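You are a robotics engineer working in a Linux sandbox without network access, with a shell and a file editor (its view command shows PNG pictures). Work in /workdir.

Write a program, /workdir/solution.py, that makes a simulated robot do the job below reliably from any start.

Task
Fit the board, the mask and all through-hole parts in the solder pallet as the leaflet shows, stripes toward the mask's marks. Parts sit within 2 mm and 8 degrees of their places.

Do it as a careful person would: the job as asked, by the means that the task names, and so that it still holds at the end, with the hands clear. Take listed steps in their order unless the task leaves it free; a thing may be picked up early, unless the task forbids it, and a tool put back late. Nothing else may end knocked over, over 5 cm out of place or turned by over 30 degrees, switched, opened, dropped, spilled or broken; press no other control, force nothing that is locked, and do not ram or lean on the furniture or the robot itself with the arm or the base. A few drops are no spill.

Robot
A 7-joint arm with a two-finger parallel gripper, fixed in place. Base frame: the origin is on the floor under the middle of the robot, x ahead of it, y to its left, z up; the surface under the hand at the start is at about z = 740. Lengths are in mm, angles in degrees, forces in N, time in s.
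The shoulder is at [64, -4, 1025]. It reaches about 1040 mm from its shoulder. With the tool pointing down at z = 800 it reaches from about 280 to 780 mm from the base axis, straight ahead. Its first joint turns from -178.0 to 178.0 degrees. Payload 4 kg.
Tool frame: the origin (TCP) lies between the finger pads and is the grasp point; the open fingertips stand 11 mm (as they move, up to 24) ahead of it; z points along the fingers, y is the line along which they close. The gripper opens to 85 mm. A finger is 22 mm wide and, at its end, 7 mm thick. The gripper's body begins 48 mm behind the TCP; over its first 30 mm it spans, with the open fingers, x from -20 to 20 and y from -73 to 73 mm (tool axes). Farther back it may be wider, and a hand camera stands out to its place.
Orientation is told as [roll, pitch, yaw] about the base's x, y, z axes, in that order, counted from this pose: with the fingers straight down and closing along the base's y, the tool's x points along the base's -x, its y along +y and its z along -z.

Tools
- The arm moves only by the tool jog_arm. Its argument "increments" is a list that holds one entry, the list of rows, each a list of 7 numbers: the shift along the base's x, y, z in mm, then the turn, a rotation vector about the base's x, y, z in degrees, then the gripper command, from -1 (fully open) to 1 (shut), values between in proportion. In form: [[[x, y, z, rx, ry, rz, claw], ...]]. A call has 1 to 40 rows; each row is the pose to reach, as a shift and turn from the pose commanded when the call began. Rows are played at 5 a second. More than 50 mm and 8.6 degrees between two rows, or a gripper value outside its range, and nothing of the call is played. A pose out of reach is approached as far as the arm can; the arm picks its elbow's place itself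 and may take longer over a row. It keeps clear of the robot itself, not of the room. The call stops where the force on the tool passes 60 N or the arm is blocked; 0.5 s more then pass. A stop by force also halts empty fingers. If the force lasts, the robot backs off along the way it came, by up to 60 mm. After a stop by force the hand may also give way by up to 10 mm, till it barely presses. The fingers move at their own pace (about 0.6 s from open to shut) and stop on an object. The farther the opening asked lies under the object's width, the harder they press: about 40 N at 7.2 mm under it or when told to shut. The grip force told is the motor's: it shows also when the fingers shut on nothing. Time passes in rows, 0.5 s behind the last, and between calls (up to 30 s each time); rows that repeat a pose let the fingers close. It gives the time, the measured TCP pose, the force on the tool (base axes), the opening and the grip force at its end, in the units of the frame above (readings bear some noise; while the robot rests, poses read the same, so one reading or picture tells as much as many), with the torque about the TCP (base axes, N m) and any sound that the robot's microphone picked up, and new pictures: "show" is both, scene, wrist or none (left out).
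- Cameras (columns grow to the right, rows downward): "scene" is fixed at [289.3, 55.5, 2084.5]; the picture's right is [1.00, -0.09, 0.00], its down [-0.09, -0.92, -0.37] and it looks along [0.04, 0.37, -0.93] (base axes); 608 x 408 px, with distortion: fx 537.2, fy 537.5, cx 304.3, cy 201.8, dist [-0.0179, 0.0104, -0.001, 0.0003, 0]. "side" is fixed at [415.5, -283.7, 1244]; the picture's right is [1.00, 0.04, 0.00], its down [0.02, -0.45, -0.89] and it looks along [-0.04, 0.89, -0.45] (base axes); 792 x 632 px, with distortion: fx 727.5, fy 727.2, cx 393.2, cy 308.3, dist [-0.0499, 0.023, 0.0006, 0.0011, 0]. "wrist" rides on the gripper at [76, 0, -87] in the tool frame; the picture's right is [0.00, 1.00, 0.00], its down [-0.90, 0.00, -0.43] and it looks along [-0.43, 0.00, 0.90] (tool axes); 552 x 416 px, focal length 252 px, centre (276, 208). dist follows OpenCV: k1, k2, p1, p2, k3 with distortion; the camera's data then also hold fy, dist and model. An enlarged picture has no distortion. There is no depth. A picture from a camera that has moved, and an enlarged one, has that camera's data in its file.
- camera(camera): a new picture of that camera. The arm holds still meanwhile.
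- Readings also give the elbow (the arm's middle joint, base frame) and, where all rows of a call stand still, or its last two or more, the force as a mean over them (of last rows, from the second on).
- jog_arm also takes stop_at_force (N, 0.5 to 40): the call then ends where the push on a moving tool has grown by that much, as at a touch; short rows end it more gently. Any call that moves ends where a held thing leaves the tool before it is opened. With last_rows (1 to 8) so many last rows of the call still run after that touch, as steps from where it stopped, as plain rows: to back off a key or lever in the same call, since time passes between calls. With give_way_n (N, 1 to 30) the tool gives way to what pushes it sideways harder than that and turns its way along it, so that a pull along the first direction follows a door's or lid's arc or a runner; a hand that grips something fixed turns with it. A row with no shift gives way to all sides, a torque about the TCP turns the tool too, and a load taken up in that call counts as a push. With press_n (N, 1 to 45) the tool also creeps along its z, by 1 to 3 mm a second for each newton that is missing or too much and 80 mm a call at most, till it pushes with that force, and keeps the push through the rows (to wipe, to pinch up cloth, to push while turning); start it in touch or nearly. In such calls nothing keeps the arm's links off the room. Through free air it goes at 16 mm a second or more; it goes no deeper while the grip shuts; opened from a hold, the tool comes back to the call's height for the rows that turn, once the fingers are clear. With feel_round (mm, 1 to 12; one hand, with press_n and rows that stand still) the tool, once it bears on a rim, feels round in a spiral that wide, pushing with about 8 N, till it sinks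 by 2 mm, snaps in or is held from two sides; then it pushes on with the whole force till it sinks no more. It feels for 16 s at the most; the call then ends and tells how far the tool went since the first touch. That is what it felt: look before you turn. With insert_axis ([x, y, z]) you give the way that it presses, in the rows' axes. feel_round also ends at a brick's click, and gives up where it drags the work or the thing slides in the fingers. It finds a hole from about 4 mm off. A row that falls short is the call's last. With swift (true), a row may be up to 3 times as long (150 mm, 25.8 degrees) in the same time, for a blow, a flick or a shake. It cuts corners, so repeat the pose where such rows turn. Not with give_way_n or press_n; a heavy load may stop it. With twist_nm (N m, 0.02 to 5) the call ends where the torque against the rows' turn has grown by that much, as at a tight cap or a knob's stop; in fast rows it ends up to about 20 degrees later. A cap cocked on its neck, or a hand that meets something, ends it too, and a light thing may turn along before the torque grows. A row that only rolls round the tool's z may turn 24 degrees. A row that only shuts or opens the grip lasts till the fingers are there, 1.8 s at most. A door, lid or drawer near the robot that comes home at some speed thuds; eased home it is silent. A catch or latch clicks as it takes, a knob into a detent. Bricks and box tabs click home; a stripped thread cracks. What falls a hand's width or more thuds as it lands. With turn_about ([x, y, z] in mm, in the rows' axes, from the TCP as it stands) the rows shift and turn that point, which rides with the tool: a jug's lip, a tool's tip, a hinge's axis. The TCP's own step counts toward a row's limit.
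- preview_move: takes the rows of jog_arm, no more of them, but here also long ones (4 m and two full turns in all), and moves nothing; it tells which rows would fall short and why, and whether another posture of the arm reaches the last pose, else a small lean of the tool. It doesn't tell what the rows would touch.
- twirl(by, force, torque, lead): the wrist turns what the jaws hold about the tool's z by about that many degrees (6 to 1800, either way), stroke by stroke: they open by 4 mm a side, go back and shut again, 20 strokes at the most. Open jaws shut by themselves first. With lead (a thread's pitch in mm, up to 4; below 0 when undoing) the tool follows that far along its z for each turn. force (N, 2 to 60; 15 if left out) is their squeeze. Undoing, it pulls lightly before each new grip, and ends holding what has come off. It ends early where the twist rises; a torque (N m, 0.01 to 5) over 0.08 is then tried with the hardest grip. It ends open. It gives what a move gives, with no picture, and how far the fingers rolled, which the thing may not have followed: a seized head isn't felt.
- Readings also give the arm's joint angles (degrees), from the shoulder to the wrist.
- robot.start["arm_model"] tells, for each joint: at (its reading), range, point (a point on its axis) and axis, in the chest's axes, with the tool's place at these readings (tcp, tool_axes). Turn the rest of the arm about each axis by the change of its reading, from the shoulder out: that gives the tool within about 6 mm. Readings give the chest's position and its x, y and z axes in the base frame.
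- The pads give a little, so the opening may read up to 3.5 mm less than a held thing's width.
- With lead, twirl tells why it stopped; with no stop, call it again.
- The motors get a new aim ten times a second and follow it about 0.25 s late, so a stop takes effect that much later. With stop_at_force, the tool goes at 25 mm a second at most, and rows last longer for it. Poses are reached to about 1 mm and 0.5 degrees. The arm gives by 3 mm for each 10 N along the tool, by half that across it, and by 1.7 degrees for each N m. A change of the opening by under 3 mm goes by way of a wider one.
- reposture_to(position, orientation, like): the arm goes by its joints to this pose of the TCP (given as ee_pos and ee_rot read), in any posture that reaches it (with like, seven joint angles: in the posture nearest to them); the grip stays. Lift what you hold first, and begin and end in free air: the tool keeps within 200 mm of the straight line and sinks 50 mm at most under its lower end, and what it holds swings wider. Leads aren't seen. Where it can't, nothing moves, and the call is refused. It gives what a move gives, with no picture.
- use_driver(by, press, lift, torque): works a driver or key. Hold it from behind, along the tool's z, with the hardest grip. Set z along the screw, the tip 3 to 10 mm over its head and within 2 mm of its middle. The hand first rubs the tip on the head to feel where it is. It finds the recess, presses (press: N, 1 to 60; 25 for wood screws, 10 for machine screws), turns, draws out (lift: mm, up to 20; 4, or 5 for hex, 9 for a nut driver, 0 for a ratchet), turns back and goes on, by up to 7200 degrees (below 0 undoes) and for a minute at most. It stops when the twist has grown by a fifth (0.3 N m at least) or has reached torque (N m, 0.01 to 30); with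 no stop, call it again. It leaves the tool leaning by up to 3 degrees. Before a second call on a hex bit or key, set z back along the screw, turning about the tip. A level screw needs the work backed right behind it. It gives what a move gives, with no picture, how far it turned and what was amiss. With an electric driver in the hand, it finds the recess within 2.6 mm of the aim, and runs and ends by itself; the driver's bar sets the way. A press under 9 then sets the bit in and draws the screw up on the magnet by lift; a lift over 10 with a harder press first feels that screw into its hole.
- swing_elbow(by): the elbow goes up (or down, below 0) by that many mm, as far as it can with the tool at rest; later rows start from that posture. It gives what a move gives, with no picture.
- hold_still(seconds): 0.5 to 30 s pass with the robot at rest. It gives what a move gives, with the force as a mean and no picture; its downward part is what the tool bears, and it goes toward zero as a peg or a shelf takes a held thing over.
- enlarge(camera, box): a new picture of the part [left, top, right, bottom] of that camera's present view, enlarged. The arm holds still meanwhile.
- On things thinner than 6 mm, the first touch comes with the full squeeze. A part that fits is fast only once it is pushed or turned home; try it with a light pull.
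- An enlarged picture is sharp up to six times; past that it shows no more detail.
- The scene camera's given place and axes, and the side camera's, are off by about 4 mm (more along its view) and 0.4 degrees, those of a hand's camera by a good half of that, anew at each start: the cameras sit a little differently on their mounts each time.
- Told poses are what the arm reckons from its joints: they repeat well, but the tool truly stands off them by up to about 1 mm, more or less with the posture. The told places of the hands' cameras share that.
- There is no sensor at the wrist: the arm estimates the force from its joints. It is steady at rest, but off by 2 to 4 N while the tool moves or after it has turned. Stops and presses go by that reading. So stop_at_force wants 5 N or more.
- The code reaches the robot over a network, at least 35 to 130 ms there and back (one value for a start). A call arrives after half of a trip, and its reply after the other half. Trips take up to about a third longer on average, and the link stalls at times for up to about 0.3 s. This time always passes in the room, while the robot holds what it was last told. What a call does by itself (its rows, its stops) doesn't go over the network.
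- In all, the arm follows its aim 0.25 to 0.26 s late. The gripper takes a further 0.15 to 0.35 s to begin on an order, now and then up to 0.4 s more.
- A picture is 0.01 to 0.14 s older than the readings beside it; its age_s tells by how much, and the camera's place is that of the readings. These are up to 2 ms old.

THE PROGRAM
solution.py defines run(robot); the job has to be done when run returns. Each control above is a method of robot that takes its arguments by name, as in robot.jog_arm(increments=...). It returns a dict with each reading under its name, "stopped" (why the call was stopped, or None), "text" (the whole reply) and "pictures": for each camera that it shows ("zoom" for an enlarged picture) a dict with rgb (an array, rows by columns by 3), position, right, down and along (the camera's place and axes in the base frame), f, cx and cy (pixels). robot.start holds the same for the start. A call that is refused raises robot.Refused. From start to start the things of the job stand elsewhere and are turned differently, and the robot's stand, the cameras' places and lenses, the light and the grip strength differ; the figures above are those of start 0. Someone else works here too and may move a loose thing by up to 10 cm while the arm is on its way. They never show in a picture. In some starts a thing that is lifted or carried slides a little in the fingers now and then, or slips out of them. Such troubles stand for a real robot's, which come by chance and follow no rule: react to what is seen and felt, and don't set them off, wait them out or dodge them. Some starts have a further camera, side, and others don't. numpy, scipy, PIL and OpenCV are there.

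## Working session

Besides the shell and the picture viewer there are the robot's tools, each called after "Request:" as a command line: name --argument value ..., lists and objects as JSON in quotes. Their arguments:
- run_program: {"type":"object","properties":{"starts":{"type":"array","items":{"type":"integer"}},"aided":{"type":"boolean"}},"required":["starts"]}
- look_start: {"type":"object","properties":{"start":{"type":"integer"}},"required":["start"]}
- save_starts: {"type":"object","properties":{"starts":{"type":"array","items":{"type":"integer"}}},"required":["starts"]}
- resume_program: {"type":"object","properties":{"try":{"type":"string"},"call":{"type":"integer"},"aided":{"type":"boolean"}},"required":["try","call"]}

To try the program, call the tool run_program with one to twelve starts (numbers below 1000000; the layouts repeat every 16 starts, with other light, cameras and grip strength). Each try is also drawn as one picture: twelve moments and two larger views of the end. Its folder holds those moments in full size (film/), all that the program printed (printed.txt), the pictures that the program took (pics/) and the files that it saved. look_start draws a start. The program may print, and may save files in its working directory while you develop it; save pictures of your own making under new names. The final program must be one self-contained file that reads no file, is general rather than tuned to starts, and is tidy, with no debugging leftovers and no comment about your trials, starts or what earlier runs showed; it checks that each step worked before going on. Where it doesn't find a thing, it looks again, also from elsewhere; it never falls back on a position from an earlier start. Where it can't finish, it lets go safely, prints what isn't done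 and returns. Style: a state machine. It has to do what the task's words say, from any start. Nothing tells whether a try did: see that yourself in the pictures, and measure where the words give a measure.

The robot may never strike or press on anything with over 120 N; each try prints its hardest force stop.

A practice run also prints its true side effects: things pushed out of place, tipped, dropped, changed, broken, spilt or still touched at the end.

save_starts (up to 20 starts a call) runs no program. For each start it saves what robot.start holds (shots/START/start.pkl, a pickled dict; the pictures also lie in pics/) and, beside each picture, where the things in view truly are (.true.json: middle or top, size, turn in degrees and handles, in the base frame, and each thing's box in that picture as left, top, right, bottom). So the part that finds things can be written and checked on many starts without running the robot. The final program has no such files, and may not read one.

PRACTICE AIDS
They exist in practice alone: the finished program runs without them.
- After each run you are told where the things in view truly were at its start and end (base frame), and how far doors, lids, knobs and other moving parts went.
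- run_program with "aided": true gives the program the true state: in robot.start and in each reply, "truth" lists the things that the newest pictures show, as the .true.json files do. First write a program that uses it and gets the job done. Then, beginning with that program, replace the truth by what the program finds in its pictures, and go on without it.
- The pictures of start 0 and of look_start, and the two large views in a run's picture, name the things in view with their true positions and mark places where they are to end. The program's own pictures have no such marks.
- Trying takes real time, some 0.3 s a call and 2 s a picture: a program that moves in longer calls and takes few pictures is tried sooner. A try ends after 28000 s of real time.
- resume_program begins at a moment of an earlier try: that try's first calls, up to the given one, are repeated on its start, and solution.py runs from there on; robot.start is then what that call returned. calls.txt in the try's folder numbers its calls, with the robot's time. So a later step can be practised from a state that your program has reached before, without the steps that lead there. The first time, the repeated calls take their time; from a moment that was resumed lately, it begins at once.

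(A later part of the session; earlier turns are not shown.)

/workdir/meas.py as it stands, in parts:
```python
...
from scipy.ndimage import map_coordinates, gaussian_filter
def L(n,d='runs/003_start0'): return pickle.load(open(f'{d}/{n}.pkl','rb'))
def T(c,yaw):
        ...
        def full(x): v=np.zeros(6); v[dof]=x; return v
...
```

View /workdir/v/a.png

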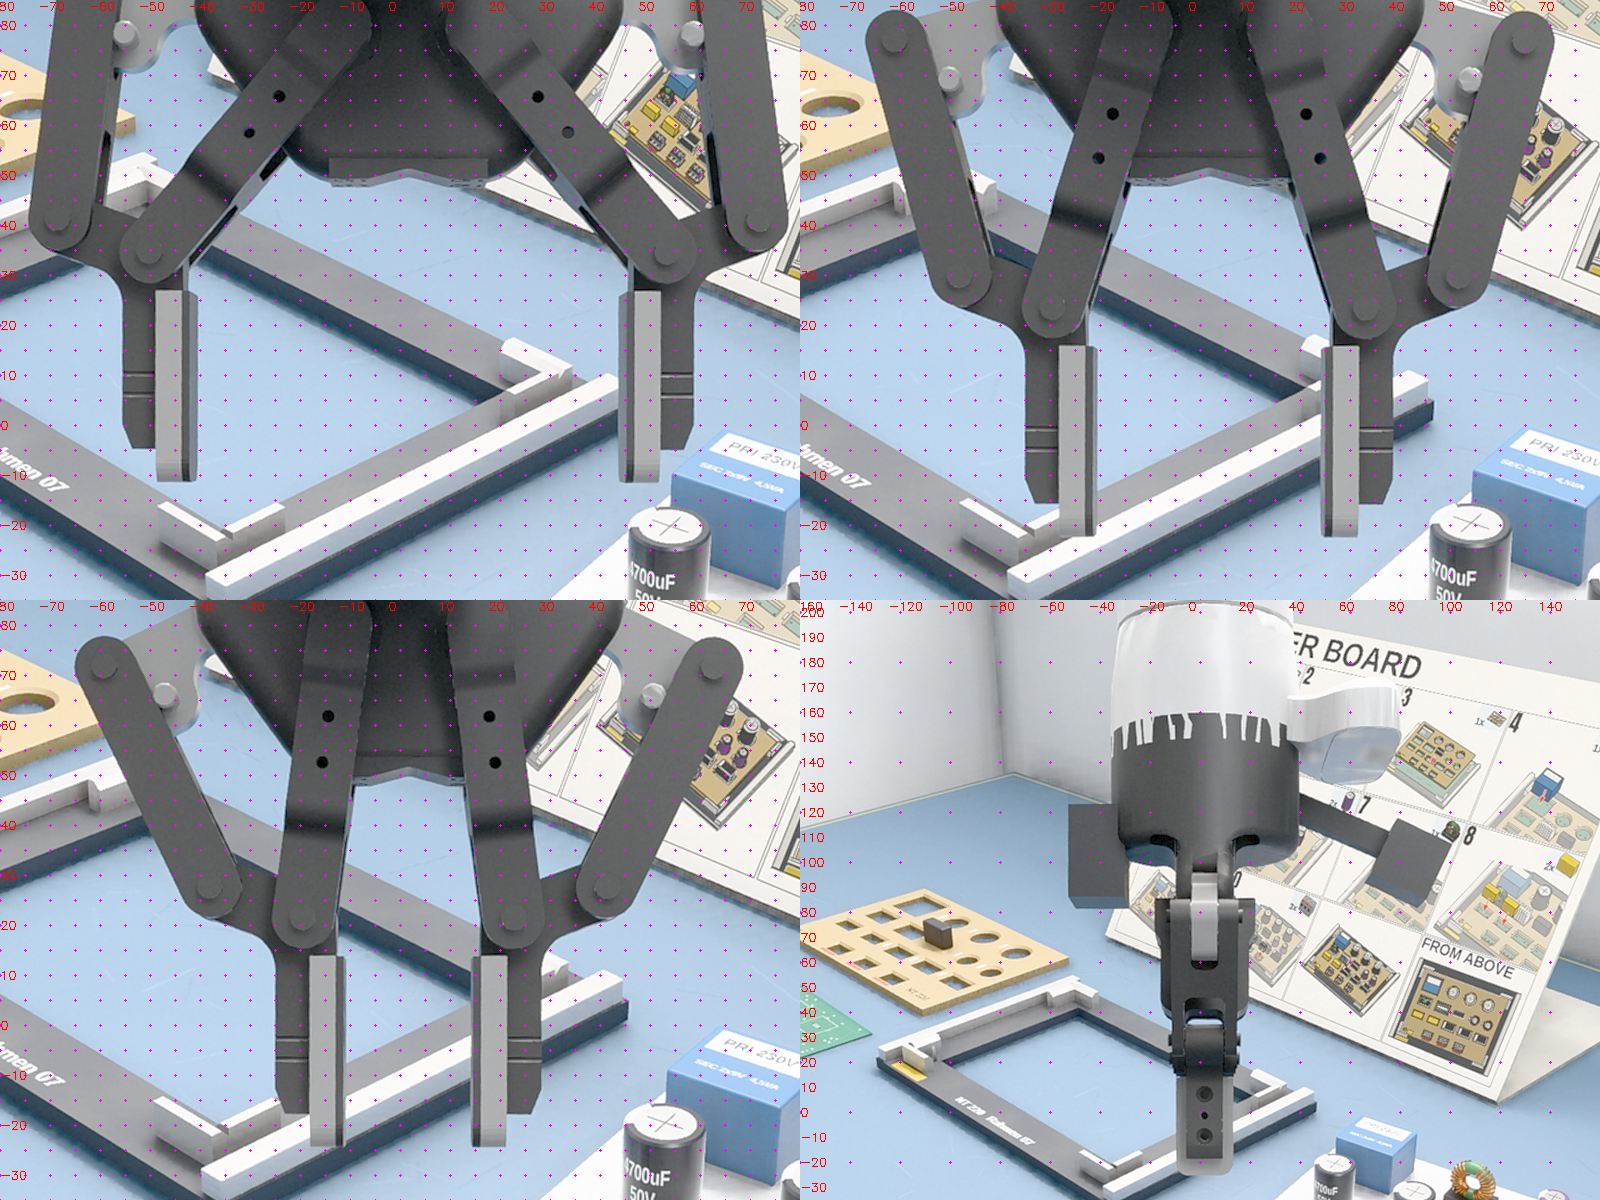

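```bash
cd /workdir; awk '/== R1/,/== X0/' runs/004_start0/log.txt | grep -A3 "^rel 3" | cut -c1-120; mkdir -p src; cat > src/a_geometry.py <<'E'
"""Fits the power board, its placing mask and the through-hole parts in the solder pallet.

Lengths are in mm and angles in degrees. A pose is a 4 x 4 matrix. A thing's own frame has its
origin in the middle of its underside, x along its length and z up.
"""
from dataclasses import dataclass
from itertools import product

import cv2
import numpy as np
from scipy.optimize import least_squares
from scipy.spatial.transform import Rotation

# ---------------------------------------------------------------- poses

X, Y, Z = np.eye(3)


def pose(shift=(0, 0, 0), turn=(0, 0, 0)):
    m = np.eye(4)
    m[:3, :3] = cv2.Rodrigues(np.radians(np.asarray(turn, float)))[0]
    m[:3, 3] = shift
    return m


def inverse(m):
    return np.linalg.inv(m)


def apply(m, points):
    return np.asarray(points, float) @ m[:3, :3].T + m[:3, 3]


def turn_of(m):
    return Rotation.from_matrix(m[:3, :3]).as_rotvec(degrees=True)


def yaw_of(m):
    return np.degrees(np.arctan2(m[1, 0] - m[0, 1], m[0, 0] + m[1, 1]))


def tilt_of(m):
    return np.degrees(np.arccos(np.clip(m[2, 2], -1, 1)))


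def levelled(m, z=None):
    return pose((m[0, 3], m[1, 3], m[2, 3] if z is None else z), yaw_of(m) * Z)


def raised(m, by):
    return pose(by * Z) @ m


def turned(m, turn, about):
    """The pose turned about a point; both are told in the frame that the pose is told in."""
    return pose(about, turn) @ pose(-np.asarray(about)) @ m


def apart(a, b):
    """Distance and angle between two poses."""
    return norm(a[:3, 3] - b[:3, 3]), norm(turn_of(inverse(a) @ b))


def wrapped(angle, period=360):
    return (angle + period / 2) % period - period / 2


def norm(v):
    return np.linalg.norm(v, axis=-1)


def unit(v):
    return v / np.maximum(norm(v), 1e-9)[..., None]


def dot(a, b):
    return (a * b).sum(-1)


def heading(angle):
    a = np.radians(np.asarray(angle, float))
    return np.stack([np.cos(a), np.sin(a), 0 * a], -1)


def spread(half, step):
    n = int(round(half / step))
    return np.arange(-n, n + 1) * float(step)


def lattice(*axes):
    return np.stack(np.meshgrid(*axes, indexing="ij"), -1).reshape(-1, len(axes))

E
cat > src/b_shapes.py <<'E'

# ---------------------------------------------------------------- what the things look like

BENCH, WHITE, BLACK, SLATE = (105, 140, 180), (228, 226, 224), (38, 38, 40), (72, 72, 76)
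GREEN, BEIGE, YELLOW, RED = (60, 145, 105), (222, 188, 122), (222, 186, 45), (232, 90, 60)
BLUE, PURPLE, GREY, COPPER = (52, 105, 165), (92, 48, 118), (135, 137, 140), (115, 78, 35)
METAL = (175, 175, 175)


class Shape:
    """A thing's edges, coloured surface spots and solids, in its own frame.

    An edge sample holds: point, tangent, the direction midway between its two faces' normals,
    half the angle between these, the radius of its rounding, and its weight as a crease.
    """

    def __init__(self, size, step):
        self.size = np.array(size, float)
        self.middle = self.size[2] / 2 * Z
        self.step = step
        self.edges = np.zeros((0, 12))
        self.spots = np.zeros((0, 9))
        self.solids = []
        self.plan = []
        self.handle = None
        self.pins = np.zeros((0, 3))
        self.stripe = None
        self.round = False

    def add_edges(self, points, tangents, outward, half, radius, crease):
        n = len(points)
        columns = [np.broadcast_to(v, (n, 3)) for v in (points, tangents, outward)]
        rest = np.tile([np.radians(half), radius, crease], (n, 1))
        self.edges = np.vstack([self.edges, np.hstack(columns + [rest])])

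    def add_spots(self, points, normals, colour):
        columns = [np.broadcast_to(v, (len(points), 3)) for v in (points, normals, colour)]
        self.spots = np.vstack([self.spots, np.hstack(columns)])

    def line(self, a, b, outward, half=0, radius=0, crease=1):
        a, b = np.array(a, float), np.array(b, float)
        n = max(1, int(round(norm(b - a) / self.step)))
        points = a + (b - a) * ((np.arange(n) + 0.75) / (n + 0.5))[:, None]
        self.add_edges(points, unit(b - a), unit(outward), half, radius, crease)

    def circle(self, x, y, z, r, slope=90, half=0, radius=0, crease=1):
        n = max(8, int(2 * np.pi * r / self.step))
        out = heading(np.arange(n) * 360 / n)
        outward = out * np.cos(np.radians(slope)) + Z * np.sin(np.radians(slope))
        self.add_edges((x, y, z) + r * out, np.cross(Z, out), outward, half, radius, crease)

    def frame(self, x, y, z, length, width, slope=90, half=0, crease=1):
        for out in (X, Y, -X, -Y):
            middle = (x, y, z) + out * (length / 2, width / 2, 0)
            along = np.cross(Z, out) * (length / 2, width / 2, 0)
            outward = out * np.cos(np.radians(slope)) + Z * np.sin(np.radians(slope))
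            self.line(middle - along, middle + along, outward, half, 0, crease)

    def patch(self, middle, size):
        counts = np.maximum(1, np.round(np.array(size) / (2 * self.step))).astype(int)
        return middle + lattice(*[((np.arange(n) + 1) / (n + 1) - 0.5) * s
                                  for n, s in zip(counts, size)])

    def erase(self, x, y, z, length, width):
        inside = abs(self.spots[:, :3] - (x, y, z)) < (length / 2 + 1, width / 2 + 1, 1)
        self.spots = self.spots[~inside.all(1)]

    def mark(self, x, y, z, length, width, colour):
        self.frame(x, y, z, length, width)
        self.erase(x, y, z, length, width)
        points = self.patch((x, y, z), (length, width, 0))
        self.add_spots(points, Z, colour)
        self.plan.append((x, y, length, width, False, colour))
        return points

    def block(self, x, y, z, size, colour, radius=0, crease=0.4, feet=True):
        half = np.array(size) / 2
        middle = np.array([x, y, z + half[2]])
        for i, j, k in ((0, 1, 2), (1, 2, 0), (2, 0, 1)):
            along, u, v = np.eye(3)[[i, j, k]]
            for s, t in product((-1, 1), repeat=2):
                out = s * u + t * v
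                if feet or out[2] >= 0:
                    at, run = middle + out * (half - radius), along * (half - radius)
                    self.line(at - run, at + run, out, 45, radius, crease)
            for s in (-1, 1):
                self.add_spots(self.patch(middle + s * along * half, (u + v) * size), s * along, colour)
        self.solids.append((middle, half, False))
        self.plan.append((x, y, size[0], size[1], False, colour))
        return self.solids[-1]

    def pinned(self, places):
        self.pins = np.array([(x, y, -PIN) for x, y in places])
        return self

    def top_view(self, pixel, margin=14):
        """The thing on the bench, seen from above: rows run along y, columns along x."""
        cells = 2 * np.ceil((self.size[:2] / 2 + margin) / pixel).astype(int) + 1
        x, y = np.meshgrid(*[(np.arange(3 * n) - (3 * n - 1) / 2) * pixel / 3 for n in cells])
        image = np.empty(x.shape + (3,), np.float32)
        image[:] = BENCH
        for cx, cy, length, width, is_round, colour in self.plan:
            u, v = abs(x - cx) / (length / 2), abs(y - cy) / (width / 2)
            image[(np.hypot(u, v) if is_round else np.maximum(u, v)) < 1] = colour
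        return cv2.resize(image, tuple(map(int, cells)), interpolation=cv2.INTER_AREA)

    def distance(self, points):
        """How far these points lie outside the solids (below zero: inside)."""
        nearest = np.full(points.shape[:-1], np.inf)
        for middle, half, is_round in self.solids:
            d = abs(points - middle)
            d = np.stack([norm(d[..., :2]), d[..., 2]], -1) - half[1:] if is_round else d - half
            nearest = np.minimum(nearest, norm(np.maximum(d, 0)) + np.minimum(d.max(-1), 0))
        return nearest

    def hides(self, points, eye, margin):
        """Which of the points lie behind a solid, grown by the margin, as seen from the eye."""
        hidden = np.zeros(len(points), bool)
        ray = eye - points + 1e-9
        for middle, half, is_round in self.solids:
            start, grown = points - middle, np.maximum(half + margin, 0.05)
            a, b = (-grown - start) / ray, (grown - start) / ray
            enter, leave = np.minimum(a, b).max(1), np.maximum(a, b).min(1)
            if is_round:
                speed = dot(ray[:, :2], ray[:, :2])
                nearest = -dot(start[:, :2], ray[:, :2]) / speed
                miss = norm(start[:, :2] + nearest[:, None] * ray[:, :2])
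                chord = np.sqrt(np.maximum(grown[0] ** 2 - miss ** 2, 0) / speed)
                enter, leave = np.maximum(enter, nearest - chord), np.minimum(leave, nearest + chord)
            hidden |= np.maximum(enter, 0) < np.minimum(leave, 1)
        return hidden


PIN = 3.8
PALLET_TOP, BOARD_TOP, MASK_TOP, TRAY_TOP, GUIDES = 10.0, 1.6, 8.0, 9.0, 13.0
HEAT_SINK = (-32, 8)

# The leaflet's steps 4 to 10: kind of part, its slot in the tray, its window in the mask.
LEAFLET = [
    ("transformer", (-79, 72), (-78, 48)),
    ("large capacitor", (-79, 18), (-22, 48)),
    ("large capacitor", (-25, 18), (24, 48)),
    ("large capacitor", (29, 18), (70, 48)),
    ("purple capacitor", (41, 72), (54, 8)),
    ("purple capacitor", (83, 72), (88, 8)),
    ("ring choke", (-11, 72), (-80, 8)),
    ("film capacitor", (81, 18), (-84, -25)),
    ("film capacitor", (81, -24), (-42, -25)),
    ("relay", (-79, -24), (0, -25)),
    ("relay", (-25, -24), (84, -25)),
    ("relay", (29, -24), (42, -25)),
    ("screw terminal", (-79, -64), (-42, -59)),
    ("screw terminal", (-25, -64), (0, -59)),
    ("screw terminal", (29, -64), (42, -59)),
]


def box_part(size, colour, radius):
    shape = Shape(size, 1.2)
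    shape.handle = shape.block(0, 0, 0, size, colour, radius)
    return shape


def transformer():
    shape = box_part((41, 35, 30), BLUE, 1.2)
    shape.stripe = shape.mark(0, 8, 30.1, 34.4, 13.4, WHITE)
    return shape.pinned([(-15, -10), (15, -10), (-10, 10), (10, 10)])


def relay():
    shape = box_part((29, 15, 22), BLACK, 0.8)
    shape.erase(2, 0, 22, 18, 8)
    shape.stripe = shape.mark(-11, 0, 22.1, 4.5, 13.4, WHITE)
    return shape.pinned(product((-11, 11), (-3.8, 3.8)))


def screw_terminal():
    shape = box_part((23, 13, 20), GREY, 0.8)
    shape.erase(0, 1, 20, 22, 4)
    shape.stripe = shape.mark(0, -4.9, 20.1, 22.4, 2.4, RED)
    front = shape.spots[:, 4] < -0.5
    shape.spots = shape.spots[~(front & (abs(shape.spots[:, 2] - 12) < 5))]
    for x in (-7.5, 0, 7.5):
        shape.circle(x, 1, 20.2, 2.5, crease=0.5)
        shape.add_spots([(x, -6.5, 11), (x, -6.5, 13)], -Y, BLACK)
    return shape.pinned([(-7.5, 0), (7.5, 0)])


def capacitor(radius, height, lid, colour, pitch):
    shape = Shape((2 * radius, 2 * radius, height), 1.2)
    shape.round, shape.lid = True, lid
    shape.handle = (shape.middle, shape.size / 2, True)
    shape.solids.append(shape.handle)
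    shape.circle(0, 0, height - 1.2, radius - 1.2, 45, 45, 1.2, 0)
    shape.circle(0, 0, 0.8, radius - 0.8, -45, 45, 0.8, 0)
    shape.circle(0, 0, height + 0.1, lid)
    for out in (X, Y, -X, -Y):
        shape.line(4 * Z, (height - 2) * Z, out, 45, radius, 0)
    for angle in range(0, 360, 20):
        out, shade = heading(angle), WHITE if abs(angle - 180) < 30 else colour
        shape.add_spots(radius * out + np.linspace(5, height - 3, 6)[:, None] * Z, out, shade)
        shape.add_spots([(lid + 1.2) * out + height * Z], Z, shade)
        shape.add_spots([0.7 * lid * heading(angle + 7) + height * Z], Z, METAL)
    shape.stripe = (lid + 1.2) * heading(180 + spread(20, 5)) + height * Z
    return shape.pinned([(-pitch / 2, 0), (pitch / 2, 0)])


def ring_choke():
    shape = Shape((30, 18, 33.5), 1.2)
    shape.block(0, 0, 0, (30, 18, 8), BLACK, 0.8)
    hub = 19 * Z
    out = heading(np.arange(-20, 201, 10))[:, [0, 2, 1]]
    shape.add_edges(hub + 9.5 * out, np.cross(Y, out), out, 89, 4.6, 0)
    for normal in (out, unit(out + 2 * Y), unit(out - 2 * Y)):
        bare = (abs(out[:, 0]) < 0.3)[:, None]
        shape.add_spots(hub + 9.5 * out + 4.6 * normal, normal, np.where(bare, (55, 115, 65), COPPER))
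    shape.solids += [(hub, np.array(half), False) for half in ((14, 3, 4), (10, 4.5, 10), (4, 3, 14))]
    shape.handle = (np.array([0, 0, 15.5]), np.array([14.5, 5, 6.5]), False)
    return shape.pinned(product((-10, 10), (-6, 6)))


PARTS = {
    "transformer": transformer(),
    "large capacitor": capacitor(12.5, 36, 9.7, BLACK, 10),
    "purple capacitor": capacitor(9, 28, 6.2, PURPLE, 7.5),
    "ring choke": ring_choke(),
    "film capacitor": box_part((26, 12, 21), YELLOW, 1.0).pinned([(-11, 0), (11, 0)]),
    "relay": relay(),
    "screw terminal": screw_terminal(),
}


def pallet():
    shape = Shape((270, 190, PALLET_TOP), 2.5)
    top = PALLET_TOP
    shape.plan += [(0, 0, 270, 190, False, SLATE), (0, 3, 196, 132, False, BENCH)]
    shape.frame(0, 3, top, 196, 132, 135, 45, 0)
    shape.mark(-100.2, -89, top, 34.8, 8.4, YELLOW)
    for s, inner in ((-1, 63), (1, 69)):
        shape.line((-120, 95 * s, top), (120, 95 * s, top), s * Y + Z, 45, 0, 0)
        shape.solids.append((np.array([0, s * (95 + inner) / 2, top / 2]),
                             np.array([135, (95 - inner) / 2, top / 2]), False))
        shape.solids.append((np.array([116.5 * s, 0, top / 2]), np.array([18.5, 95, top / 2]), False))
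        shape.block(129.5 * s, 0, top, (10, 180, 9), WHITE, 1.0, 0, feet=False)
        for t in (-1, 1):
            x, y, z = 117.3 * s, 82.3 * t, top + GUIDES
            shape.line((x, 54 * t, z), (x, 75 * t, z), s * X + Z, 45, 0, 0)
            shape.line((88 * s, y, z), (x, y, z), t * Y + Z, 45, 0, 0)
            for cx, cy, length, width in ((113.8, 64.3, 7, 22), (102.6, 78.8, 29.4, 7)):
                shape.plan.append((cx * s, cy * t, length, width, False, WHITE))
                shape.solids.append((np.array([cx * s, cy * t, top + GUIDES / 2]),
                                     np.array([length, width, GUIDES]) / 2, False))
    return shape


def board():
    shape = Shape((220, 150, BOARD_TOP), 2.5)
    shape.block(0, 0, 0, shape.size, GREEN, 0, 0.5, feet=False)
    shape.mark(-86, -67.5, BOARD_TOP + 0.1, 14, 9, YELLOW)
    for fin in spread(14, 14 / 3):
        for side in (-1, 1):
            for a, b in ((-8, -2.5), (2.5, 8)):
                x = HEAT_SINK[0] + fin + side
                shape.line((x, HEAT_SINK[1] + a, 27.6), (x, HEAT_SINK[1] + b, 27.6), Z + side * X, 45, 0, 0)
    shape.handle = (np.array([*HEAT_SINK, 14.6]), np.array([15, 8, 13]), False)
    shape.solids.append(shape.handle)
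    shape.plan.append((*HEAT_SINK, 30, 16, False, METAL))
    return shape


def mask():
    shape = Shape((220, 150, MASK_TOP), 2.5)
    top = MASK_TOP
    shape.block(0, 0, 0, shape.size, BEIGE, 0, 0.5, feet=False)
    shape.plan.append((*HEAT_SINK, 34, 20, False, BENCH))
    for kind, _, (x, y) in LEAFLET:
        part = PARTS[kind]
        length, width = part.size[:2]
        shape.plan.append((x, y, length, width, part.round, BENCH))
        shape.erase(x, y, top, length + 5, width + 5)
        if part.round:
            shape.circle(x, y, top, length / 2 + 2.3, crease=0.6)
        else:
            shape.frame(x, y, top, length + 4.6, width + 4.6, crease=0.6)
        if part.round or kind == "relay":
            shape.mark(x - length / 2 - 4.6, y, top + 0.1, 3.2, 9.2, WHITE)
        if kind == "screw terminal":
            shape.mark(x, -70.4, top + 0.1, 21, 3, RED)
    shape.handle = shape.block(12, 8, top, (30, 11, 20), BLACK, 1.5, 0, feet=False)
    return shape


def tray():
    shape = Shape((227, 211, TRAY_TOP), 2.5)
    shape.block(0, 0, 0, shape.size, WHITE, 0, 0.7, feet=False)
    for kind, (x, y), _ in LEAFLET:
        part = PARTS[kind]
        shape.plan.append((x, y, *part.size[:2] + 4, part.round, (part.spots[:, 6:].mean(0) + WHITE) / 2))
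    return shape


PLATES = {"pallet": pallet(), "board": board(), "mask": mask(), "tray": tray()}

# ---------------------------------------------------------------- the hand

OPEN = 85.0
DOWN = np.diag([-1.0, 1, -1, 1])


def fingertip(opening):
    """How far the fingertips stand ahead of the TCP."""
    return np.sqrt(57.15 ** 2 - (opening / 2 - 5.3) ** 2) - 32.6


def hand_shape(opening):
    """The gripper with its camera, as boxes in the tool frame."""
    tip, y = fingertip(opening), opening / 2
    boxes = [((-20, -40, -100), (20, 40, -49)), ((-38, -38, -300), (38, 38, -98)),
             ((-54, -22, -124), (-30, 22, -82)), ((66, -16, -120), (104, 16, -88))]
    for s in (-1, 1):
        for half, inner, outer, front, back in ((11, 0, 7, 0, 38), (7.5, 7, 12.3, 6.5, 9), (7.5, 7, 13.4, 9, 40),
                                                (14, 0, 14, 39, 58), (14, 14, 32, 44, 60), (20, -5, 42, 60, 80)):
            boxes.append(((-half, s * (y + inner), tip - back), (half, s * min(y + outer, 76), tip - front)))
        boxes.append(((-14, s * 20, -90), (14, s * 74, -55)))
    shape = Shape((0, 0, 0), 1)
    shape.solids = [((a + b) / 2, abs(a - b) / 2, False) for a, b in np.array(boxes, float)]
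    return shape

E
cat > src/c_vision.py <<'E'

# ---------------------------------------------------------------- pictures


def toned(rgb):
    """Colours on a scale where brightness and colour cast come down to an offset."""
    return np.log(np.asarray(rgb, np.float32) + 30)


def camera_pose(picture):
    m = np.eye(4)
    axes = np.array([picture[k] for k in ("right", "down", "along")], float).T
    m[:3, :3] = Rotation.from_matrix(axes).as_matrix()
    m[:3, 3] = picture["position"]
    return m


def lookup(image, pixels):
    flat = pixels.reshape(-1, 2).astype(np.float32)
    grid = np.pad(flat, ((0, -len(flat) % 512), (0, 0))).reshape(-1, 512, 2)
    values = cv2.remap(image, grid, None, cv2.INTER_LINEAR, borderMode=cv2.BORDER_REPLICATE)
    return values.reshape(grid.size // 2, -1)[:len(flat)].reshape(pixels.shape[:-1] + (-1,))


class View:
    """A picture with its camera's pose and the things, as (shape, pose), that may hide others."""

    def __init__(self, picture, camera, screens=()):
        self.camera, self.screens = camera, list(screens)
        self.eye = camera[:3, 3]
        self.focal = np.array([picture["f"], picture.get("fy", picture["f"])], float)
        self.centre = np.array([picture["cx"], picture["cy"]]) - 0.5
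        self.tone = toned(cv2.GaussianBlur(np.asarray(picture["rgb"], np.float32), (0, 0), 0.8))
        self.limits = np.array(self.tone.shape[1::-1])
        self.slopes = [cv2.Scharr(self.tone, -1, *order, scale=1 / 32) for order in ((1, 0), (0, 1))]
        self.faint = max(0.006, 2.5 * float(np.median(norm(self.slopes[0][::3, ::3]))))

    def project(self, points):
        seen = (points - self.eye) @ self.camera[:3, :3]
        return self.centre + self.focal * seen[..., :2] / np.maximum(seen[..., 2:], 1)

    def scale(self, point):
        """Pixels per mm at this point."""
        return self.focal[0] / max((point - self.eye) @ self.camera[:3, 2], 20)

    def shows(self, points, others=()):
        pixels = self.project(points)
        shown = ((pixels > 2) & (pixels < self.limits - 3)).all(-1)
        for shape, at in [*self.screens, *others]:
            back = inverse(at)
            shown[shown] = ~shape.hides(apply(back, points[shown]), apply(back, self.eye), 0.4)
        return shown

    def colours(self, points):
        return lookup(self.tone, self.project(points))

    def contour(self, shape, at, others=()):
        """The shape's visible edge points in its own frame, their picture normals and weights."""
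        edges = shape.edges
        points, tangents, outward, (half, radius, crease) = edges[:, :3], edges[:, 3:6], edges[:, 6:9], edges[:, 9:].T
        eye = apply(inverse(at), self.eye)
        ray = unit(eye - points)
        side = np.cross(tangents, ray)
        angle = np.arccos(np.clip(dot(ray, outward) / np.maximum(norm(side), 1e-6), -1, 1))
        rim = abs(angle - np.pi / 2) < half
        weights = np.where(rim, 1, np.where(angle + half < np.radians(80), crease, 0)) * (norm(side) > 0.25)
        side = unit(side) * np.sign(dot(side, outward))[:, None]
        points = points + radius[:, None] * np.where(rim[:, None], side, outward)
        keep = np.flatnonzero(weights > 0)
        keep = keep[~shape.hides(points[keep], eye, -0.7)]
        keep = keep[self.shows(apply(at, points[keep]), others)]
        points, tangents = points[keep], tangents[keep]
        run = unit(self.project(apply(at, points + 0.1 * tangents)) - self.project(apply(at, points)))
        return points, run[:, ::-1] * (-1, 1), weights[keep]

    def contrast(self, pixels, normals):
        """How fast the colour changes across and along edges that have these normals."""
        gx, gy = (lookup(slope, pixels) for slope in self.slopes)
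        nx, ny = normals[..., :1].astype(np.float32), normals[..., 1:].astype(np.float32)
        return norm(gx * nx + gy * ny), norm(gy * nx - gx * ny)

    def nearest_edges(self, pixels, normals, reach):
        """The offset to the likeliest edge along each normal, and how well that edge shows."""
        steps = spread(max(reach, 1.5), 0.5)
        across, along = self.contrast(pixels[:, None] + steps[:, None] * normals[:, None], normals[:, None])
        before, here, after = across[:, :-2], across[:, 1:-1], across[:, 2:]
        peak = (here >= before) & (here > after) & (here > 2 * along[:, 1:-1]) & (here > self.faint)
        merit = peak * np.sqrt(here) * np.exp(-1.5 * (steps[1:-1] / steps[-1]) ** 2)
        rows, best = np.arange(len(pixels)), merit.argmax(1) + 1
        a, b, c = (across[rows, np.clip(best + k, 0, len(steps) - 1)] for k in (-2, 0, 2))
        fine = np.clip(0.5 * (a - c) / np.minimum(a - 2 * b + c, -1e-6), -0.5, 0.5)
        return steps[best] + fine, (merit.max(1) > 0) * b / (b + 1.5 * self.faint)

    def surface(self, shape, at, others=()):
        """The colours seen at the shape's visible spots, and those expected there."""
        points, normals = shape.spots[:, :3], shape.spots[:, 3:6]
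        eye = apply(inverse(at), self.eye)
        keep = np.flatnonzero(dot(unit(eye - points), normals) > 0.3)
        keep = keep[~shape.hides(points[keep], eye, -0.7)]
        keep = keep[self.shows(apply(at, points[keep]), others)]
        if not len(keep):
            return np.zeros((2, 0, 3))
        return self.colours(apply(at, points[keep])), toned(shape.spots[keep, 6:])


def match_plate(view, shape, around, half, yaws, pixel):
    """Searches a square of the bench for a flat thing; gives its pose and the match, up to 1."""
    template = toned(shape.top_view(pixel))
    rows, columns = template.shape[:2]
    xs = spread(half + columns // 2 * pixel, pixel)
    ys = spread(half + rows // 2 * pixel, pixel)
    radius = np.hypot(xs[-1], ys[-1])
    span = spread(radius, pixel / 2)
    ground = lattice(span, span, [shape.size[2]]) + around
    plan = view.colours(ground).reshape(len(span), len(span), 3)
    coarse = ground.reshape(len(span), len(span), 3)[::4, ::4]
    shown = view.shows(coarse.reshape(-1, 3)).reshape(coarse.shape[:2])
    if not shown.any():
        return pose(around), 0
    shown = np.kron(shown, np.ones((4, 4), bool))[:len(span), :len(span)]
    plan[~shown] = plan[shown].mean(0)
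    plan = cv2.GaussianBlur(plan, (0, 0), 0.8)
    cells = lattice(ys, xs, [0])[:, [1, 0, 2]]
    best = pose(around), -1
    for yaw in yaws:
        where = (apply(pose(turn=yaw * Z), cells)[:, 1::-1] - span[0]) / (pixel / 2)
        image = lookup(plan, where).reshape(len(ys), len(xs), 3)
        _, score, _, (u, v) = cv2.minMaxLoc(cv2.matchTemplate(image, template, cv2.TM_CCOEFF_NORMED))
        if score > best[1]:
            best = pose(around, yaw * Z) @ pose((xs[u + columns // 2], ys[v + rows // 2], 0)), score
    return best


def fit(views, shape, guess, freedom, reaches, others=(), axes=None, prior=None):
    """Draws a shape's edges onto those in the views; gives its pose and the share that matches.

    freedom holds the likely errors of the prior (the guess, if none is given): three shifts of
    the shape's middle and three turns, along the given axes or those of the base.
    """
    axes = np.eye(3) if axes is None else axes[:3, :3]
    prior = guess if prior is None else prior
    stiffness = np.kron(np.eye(2), axes.T) / np.array(freedom, float)[:, None]
    stiffness = stiffness.T @ stiffness
    at, share = guess, 0
    for reach in reaches:
        middle = apply(at, shape.middle)
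        jacobians, offsets, weights, expected = [], [], [], []
        for view in views:
            points, normals, weight = view.contour(shape, at, others)
            if len(points) < 8:
                continue
            points, scale = apply(at, points), view.scale(middle)
            pixels = view.project(points)
            offset, strength = view.nearest_edges(pixels, normals, reach * scale)
            pull = np.stack([dot(view.project(points + 0.01 * e) - pixels, normals) for e in (X, Y, Z)], 1) / 0.01
            jacobians.append(np.hstack([pull, np.cross(points - middle, pull)]) / scale)
            offsets.append(offset / scale)
            weights.append(weight * strength)
            expected.append(weight)
        if not jacobians:
            return at, 0
        jacobian, offset, weight, expected = map(np.concatenate, (jacobians, offsets, weights, expected))
        strain = np.r_[middle - apply(prior, shape.middle), turn_of(at @ inverse(prior))]
        step = np.zeros(6)
        for tolerance in np.array([1, 0.7, 0.5, 0.35, 0.3, 0.3]) * reach:
            trust = weight / (1 + ((offset - jacobian @ step) / tolerance) ** 2) ** 2 / 0.5 ** 2
            step = np.linalg.solve((jacobian.T * trust) @ jacobian + stiffness,
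                                   (jacobian.T * trust) @ offset - stiffness @ strain)
        at = pose(step[:3]) @ turned(at, step[3:], middle)
        share = expected[(weight > 0) & (abs(offset - jacobian @ step) < 0.4)].sum() / expected.sum()
    return at, share

E
cat > dev.py <<'E'
import glob,pickle,json,sys,time
exec(''.join(open(f).read() for f in sorted(glob.glob('/workdir/src/[a-y]_*.py'))))
np.set_printoptions(suppress=True,linewidth=200,precision=2)
def L(n,d='runs/004_start0'): return pickle.load(open(f'{d}/{n}.pkl','rb'))
HE0=pose([1.75,-1.24,3.61],[.35,.05,0])
def toolof(p): 
    m=np.eye(4); m[:3,:3]=Rotation.from_euler('xyz',p['ee_rot'],degrees=True).as_matrix(); m[:3,3]=p['ee_pos']; return m@DOWN
def V(n,d='runs/004_start0',he=HE0):
    p=L(n,d); v=View(p,camera_pose(p)@he,[(hand_shape(p['width']),toolof(p))]); v.tool=toolof(p); return v
def draw(v,items,others=(),k=2,label=''):
    im=cv2.resize(np.clip(np.exp(v.tone)-30,0,255).astype(np.uint8)[:,:,::-1],None,fx=k,fy=k,interpolation=cv2.INTER_CUBIC)
    for shape,at in items:
        P,n,w=v.contour(shape,at,others)
        if not len(P): continue
        px=v.project(apply(at,P)); sc=v.scale(at[:3,3]); o,s=v.nearest_edges(px,n,.7*sc)
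        for q,oo,ss in zip(px,o,s): cv2.circle(im,tuple((((q+.5)*k-.5)*8).astype(int).tolist()),9,(0,255,0) if ss>0 and abs(oo)<.4*sc else (0,0,255),-1,cv2.LINE_AA,3)
    cv2.putText(im,label,(3,14),0,.5,(255,0,255),1)
    return im
def sheet(ims,nc,out='v/a.png',w=None):
    h0,w0=ims[0].shape[:2]; w=w or w0; ims=[cv2.resize(i,(w,h0*w//w0),interpolation=cv2.INTER_AREA) for i in ims]
    while len(ims)%nc: ims.append(ims[0]*0)
    cv2.imwrite(out,np.vstack([np.hstack(ims[i:i+nc]) for i in range(0,len(ims),nc)]))
def S(m): return f'{m[:3,3]} {Rotation.from_matrix(m[:3,:3]).as_euler("xyz",degrees=True)}'
E
cat > t1.py <<'E'
from dev import *
for s in range(16):
    d=pickle.load(open(f'shots/{s}/start.pkl','rb')); p=d['pictures']['scene']; v=View(p,camera_pose(p))
    th={t['name'].split()[-1]:t for t in json.load(open(f'shots/{s}/pics/000_side.true.json'))['things']}
    t=th['transformer']; th['tray']=dict(centre=apply(pose(t['centre'],t['yaw']*Z),(79,-72,0)),yaw=t['yaw'])
    t0=time.time(); o=f'{s:2d}'
    for n,sh in PLATES.items():
        m,sc=match_plate(v,sh,np.array([300,550,740.]),550,np.arange(0,360,8),8)
        o+=f' | {n} {sc:.2f} {norm(m[:2,3]-th[n]["centre"][:2]):4.0f} {wrapped(yaw_of(m)-th[n]["yaw"]):4.0f}'
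    print(o,round(time.time()-t0,1))
E
python3 t1.py
```

```text
rel 3 [0. 0. 0.] F [-1.5, -1.6, 6.7] [0.01, -0.09, 0.02] w 29.3 39.6 475.4 None {}
left [0.4 1.  1.8]
hold [-0.1  0.1  0.1] [-0.2, 8.0, -137.1] F [1.1, 0.0, -1.9] [-0.31, -0.21, -0.12] w 33.6
left [0.6 0.6 2.4]
--
rel 3 [-0.1  0.   0. ] F [1.4, -0.1, 6.0] [0.03, 0.03, -0.01] w 28.8 40.2 511.7 None {}
left [-0.8  0.7  0.9]
hold [0. 0. 0.] [0.1, 8.3, -136.3] F [0.6, -0.1, 0.3] [-0.06, -0.18, 0.1] w 33.6
left [ 0.4 -0.6  1.3]
 0 | pallet 0.36   18 -177 | board 0.78   14    1 | mask 0.73   25   -1 | tray 0.87   14    3 0.9
 1 | pallet 0.54    7  178 | board 0.52  607 -141 | mask 0.76   11   -0 | tray 0.85    2   -3 0.8
 2 | pallet 0.65    8  178 | board 0.75   14   -4 | mask 0.80   11   -0 | tray 0.87    8    1 0.8
 3 | pallet 0.47    7    2 | board 0.78    8    1 | mask 0.79    4   -0 | tray 0.85   10    4 0.8
 4 | pallet 0.75    4    1 | board 0.76    8   -1 | mask 0.71    9   -3 | tray 0.91    4    0 0.9
 5 | pallet 0.76   12 -179 | board 0.77    7    4 | mask 0.75   10   -3 | tray 0.88   12    0 0.9
 6 | pallet 0.60    9  179 | board 0.50  497  113 | mask 0.81    7    1 | tray 0.83    6    2 0.9
 7 | pallet 0.69    5   -1 | board 0.78   12   -4 | mask 0.72   10   -3 | tray 0.76   13   -4 0.8
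 8 | pallet 0.66   11   -1 | board 0.76    1 -179 | mask 0.73    5    2 | tray 0.54    7    1 0.8
 9 | pallet 0.32    6 -175 | board 0.56   19   -2 | mask 0.72    1    1 | tray 0.87    7    1 0.8
10 | pallet 0.64   17 -179 | board 0.52  589 -160 | mask 0.71   18   -3 | tray 0.84   14    4 0.9
11 | pallet 0.35  154  176 | board 0.73    1  179 | mask 0.71    8    3 | tray 0.80    6    3 0.8
12 | pallet 0.69    5 -180 | board 0.76    7   -3 | mask 0.72    8    4 | tray 0.83    5    2 0.8
13 | pallet 0.63    2 -178 | board 0.81    2   -4 | mask 0.77   10   -1 | tray 0.80    7    0 0.7
14 | pallet 0.78    9 -180 | board 0.83    9   -2 | mask 0.82    9   -0 | tray 0.90    7   -3 0.8
15 | pallet 0.71    8 -180 | board 0.89   10   -0 | mask 0.75    8    3 | tray 0.77    8   -3 0.8
```

```bash
cd /workdir; python3 - <<'E'
s=open('src/c_vision.py').read()
s=s.replace("template = toned(shape.top_view(pixel))","template = vivid(toned(shape.top_view(pixel)))").replace("plan = view.colours(ground)","plan = vivid(view.colours(ground))")
s=s.replace('''def camera_pose''','''def vivid(tones):
    """Tones in which the hue counts for more than the brightness."""
    return tones - 0.65 * tones.mean(-1, keepdims=True)


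def camera_pose''')
open('src/c_vision.py','w').write(s)
E
python3 t1.py; cat > t2.py <<'E'
from dev import *
ims=[]; d='runs/003_start0'
for n,nm,c,y in [('pal1','pallet',(341,608),-47),('pal3','pallet',(341,608),-47),('board0','board',(36,730),-49),('mask0','mask',(178,859),-47),('kit1','tray',(556,378),-35),('kit3','tray',(556,378),-35)]:
    v=V(n,d); sh=PLATES[nm]; t0=time.time()
    m,sc=match_plate(v,sh,np.array([*c,740.]),30,y+spread(10,2),2)
    m2,q=fit([v],sh,m,[5,5,3,1,1,5],[4,2.5,1.5,.9,.7]); print(n,S(m),round(sc,2),S(m2),round(q,2),round(time.time()-t0,2)); ims.append(draw(v,[(sh,m2)],label=n))
sheet(ims,3,w=660)
ims=[]
K=pose((546.1,406.8,749),-34.83*Z)@pose((25,-18,0))
for n,i in [('T',0),('B1',2),('P0',4),('C',6),('Y1',8),('R1',10),('X1',13)]:
    sh=PARTS[LEAFLET[i][0]]; g=K@pose((*LEAFLET[i][1],0))
    for sfx in 'abcde':
        v=V(f'{n}_{sfx}')
        if sfx=='c': grip=inverse(v.tool)@g
        gg=g if sfx in 'abc' else v.tool@grip
        m,q=fit([v],sh,gg,[3,3,3,5,1,3],[2,1.2,.8,.6],axes=gg); print(n,sfx,S(inverse(gg)@m),round(q,2),round(v.faint,4))
        if sfx in 'be': ims.append(draw(v,[(sh,m)],label=n+sfx)[220:800,240:820])
sheet(ims,5,'v/b.png',w=400)
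E
python3 t2.py
```

```text
 0 | pallet 0.40   15   -1 | board 0.83   19    1 | mask 0.85   25   -1 | tray 0.90   14    3 0.7
 1 | pallet 0.61    7  178 | board 0.28  125    3 | mask 0.85    6   -0 | tray 0.87    2   -3 0.7
 2 | pallet 0.73    9    2 | board 0.81   15    4 | mask 0.90   11   -0 | tray 0.89    8    1 0.7
 3 | pallet 0.62    7    2 | board 0.80    8    1 | mask 0.90    4   -0 | tray 0.86   10    4 0.8
 4 | pallet 0.83    4    1 | board 0.82    8   -1 | mask 0.82    9   -3 | tray 0.92    4    0 0.8
 5 | pallet 0.78   12 -179 | board 0.81   15    4 | mask 0.86   10   -3 | tray 0.90   12    0 0.8
 6 | pallet 0.66    9  179 | board 0.34   92    1 | mask 0.90    7    1 | tray 0.86    6    2 0.8
 7 | pallet 0.76   13   -1 | board 0.83   12   -4 | mask 0.84   10   -3 | tray 0.78   13   -4 0.8
 8 | pallet 0.78    3   -1 | board 0.82    5   -3 | mask 0.83    5    2 | tray 0.59    7    1 0.8
 9 | pallet 0.44    4    1 | board 0.60   11   -2 | mask 0.83   12    1 | tray 0.89    7    1 0.8
10 | pallet 0.68   17 -179 | board 0.42   23   -0 | mask 0.80   18   -3 | tray 0.86   14    4 0.8
11 | pallet 0.37    1    0 | board 0.76    4   -5 | mask 0.81    8    3 | tray 0.84    6    3 0.8
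12 | pallet 0.73    5 -180 | board 0.82    7   -3 | mask 0.82    3   -4 | tray 0.85    5    2 0.8
13 | pallet 0.67    2 -178 | board 0.80    2   -4 | mask 0.89   10   -1 | tray 0.82    5    0 0.8
14 | pallet 0.81    9 -180 | board 0.85    9   -2 | mask 0.92    9   -0 | tray 0.92    7   -3 0.8
15 | pallet 0.76    8 -180 | board 0.90   10   -0 | mask 0.86    8    3 | tray 0.79    8   -3 0.8
pal1 [343.73 605.07 740.  ] [  0.   0. -47.] 0.61 [340.98 606.83 739.43] [ -0.02   0.   -46.97] 0.74 0.11
pal3 [342.27 603.71 740.  ] [  0.   0. -47.] 0.59 [340.87 606.94 739.32] [ -0.05  -0.01 -46.97] 0.74 0.1
board0 [ 34.45 728.74 740.  ] [  0.   0. -51.] 0.54 [ 34.77 728.07 739.23] [  0.09  -0.01 -50.91] 0.24 0.07
mask0 [177.9  856.17 740.  ] [  0.   0. -47.] 0.83 [178.2  858.02 739.42] [ -0.01  -0.02 -46.98] 0.73 0.09
kit1 [553.21 377.51 740.  ] [  0.   0. -35.] 0.72 [551.03 380.51 742.1 ] [  0.02  -0.05 -34.98] 0.27 0.1
kit3 [556. 378. 740.] [  0.   0. -35.] 0.69 [558.33 376.14 741.86] [  0.     0.06 -35.  ] 0.3 0.09
T a [ 0.08 -0.48 -0.54] [ 0.01 -0.03 -0.  ] 0.97 0.0093
T b [ 0.21 -0.23 -0.55] [ 0.01 -0.   -0.  ] 1.0 0.0095
T c [ 0.28 -0.28 -0.49] [-0.01 -0.01 -0.  ] 0.99 0.0097
T d [ 0.11 -0.04 -0.69] [-0.02 -0.   -0.  ] 0.98 0.0092
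T e [ 0.42  0.13 -0.29] [ 0.01 -0.03  0.  ] 0.98 0.0127
B1 a [ 0.01 -0.58 -0.73] [ 0.01  0.03 -0.48] 0.89 0.0095
B1 b [ 0.16 -1.24 -0.99] [0.   0.   0.21] 0.84 0.0111
B1 c [ 1.3  -0.94 -0.88] [ 0.01  0.06 -0.05] 0.9 0.0102
B1 d [ 1.43 -1.02 -1.07] [-0.05  0.02 -0.02] 0.89 0.0088
B1 e [ 1.48 -0.77 -0.92] [-0.01  0.06 -0.09] 0.87 0.0117
P0 a [ 0.12 -0.54 -0.89] [ 0.01  0.03 -0.59] 0.89 0.0083
P0 b [ 0.13 -0.7  -0.98] [-0.    0.01 -0.52] 0.91 0.0103
P0 c [ 0.76 -1.03 -1.62] [ 0.02  0.   -0.2 ] 0.93 0.0105
P0 d [ 0.83 -1.29 -1.56] [ 0.03 -0.01 -0.2 ] 0.95 0.0091
P0 e [ 0.8  -0.7  -1.21] [ 0.08 -0.   -0.11] 0.88 0.0154
C a [-0.23  0.14  1.97] [-0.05 -0.08  0.01] 0.68 0.0061
C b [ 0.11 -1.13 -0.9 ] [ 0.06  0.04 -0.01] 0.81 0.0081
C c [ 0.52 -0.34 -0.48] [-0.13 -0.11  0.04] 0.82 0.0076
C d [ 0.64 -1.17 -0.16] [ 0.01 -0.   -0.02] 0.8 0.006
C e [ 0.6  -1.   -0.79] [ 0.08 -0.1   0.03] 0.83 0.0183
Y1 a [ 0.08 -1.21 -3.1 ] [-0.05  0.01 -0.  ] 0.99 0.0072
Y1 b [ 0.49 -0.79 -0.92] [-0.02 -0.04  0.01] 1.0 0.0087
Y1 c [ 0.74 -0.83 -0.94] [-0.02 -0.03  0.01] 0.97 0.0086
Y1 d [ 0.67 -0.75 -0.85] [-0.04 -0.08  0.03] 0.97 0.0084
Y1 e [0.09 0.35 0.42] [-0.01 -0.17  0.08] 0.9 0.0174
R1 a [ 0.27 -1.4  -2.5 ] [-0.02 -0.01  0.  ] 0.93 0.007
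R1 b [ 0.2  -1.24 -1.41] [-0.01 -0.02  0.01] 0.99 0.0079
R1 c [ 0.76 -1.22 -1.37] [-0.01 -0.06  0.02] 0.9 0.0067
R1 d [ 0.78 -1.16 -1.5 ] [-0.02 -0.06  0.03] 0.86 0.0073
R1 e [ 1.04 -0.54 -0.35] [ 0.02 -0.07  0.03] 0.86 0.0162
X1 a [ 0.25 -1.25 -2.67] [-0.04 -0.04  0.03] 0.95 0.0062
X1 b [ 0.43 -0.8  -0.32] [-0.08 -0.04  0.02] 0.95 0.007
X1 c [ 1.13 -1.09 -1.34] [-0.02  0.01 -0.03] 0.93 0.0067
X1 d [ 0.74 -1.48 -1.76] [-0.04  0.02 -0.04] 0.91 0.0063
X1 e [ 0.72 -0.97 -1.7 ] [-0.    0.07 -0.07] 0.88 0.0128
```

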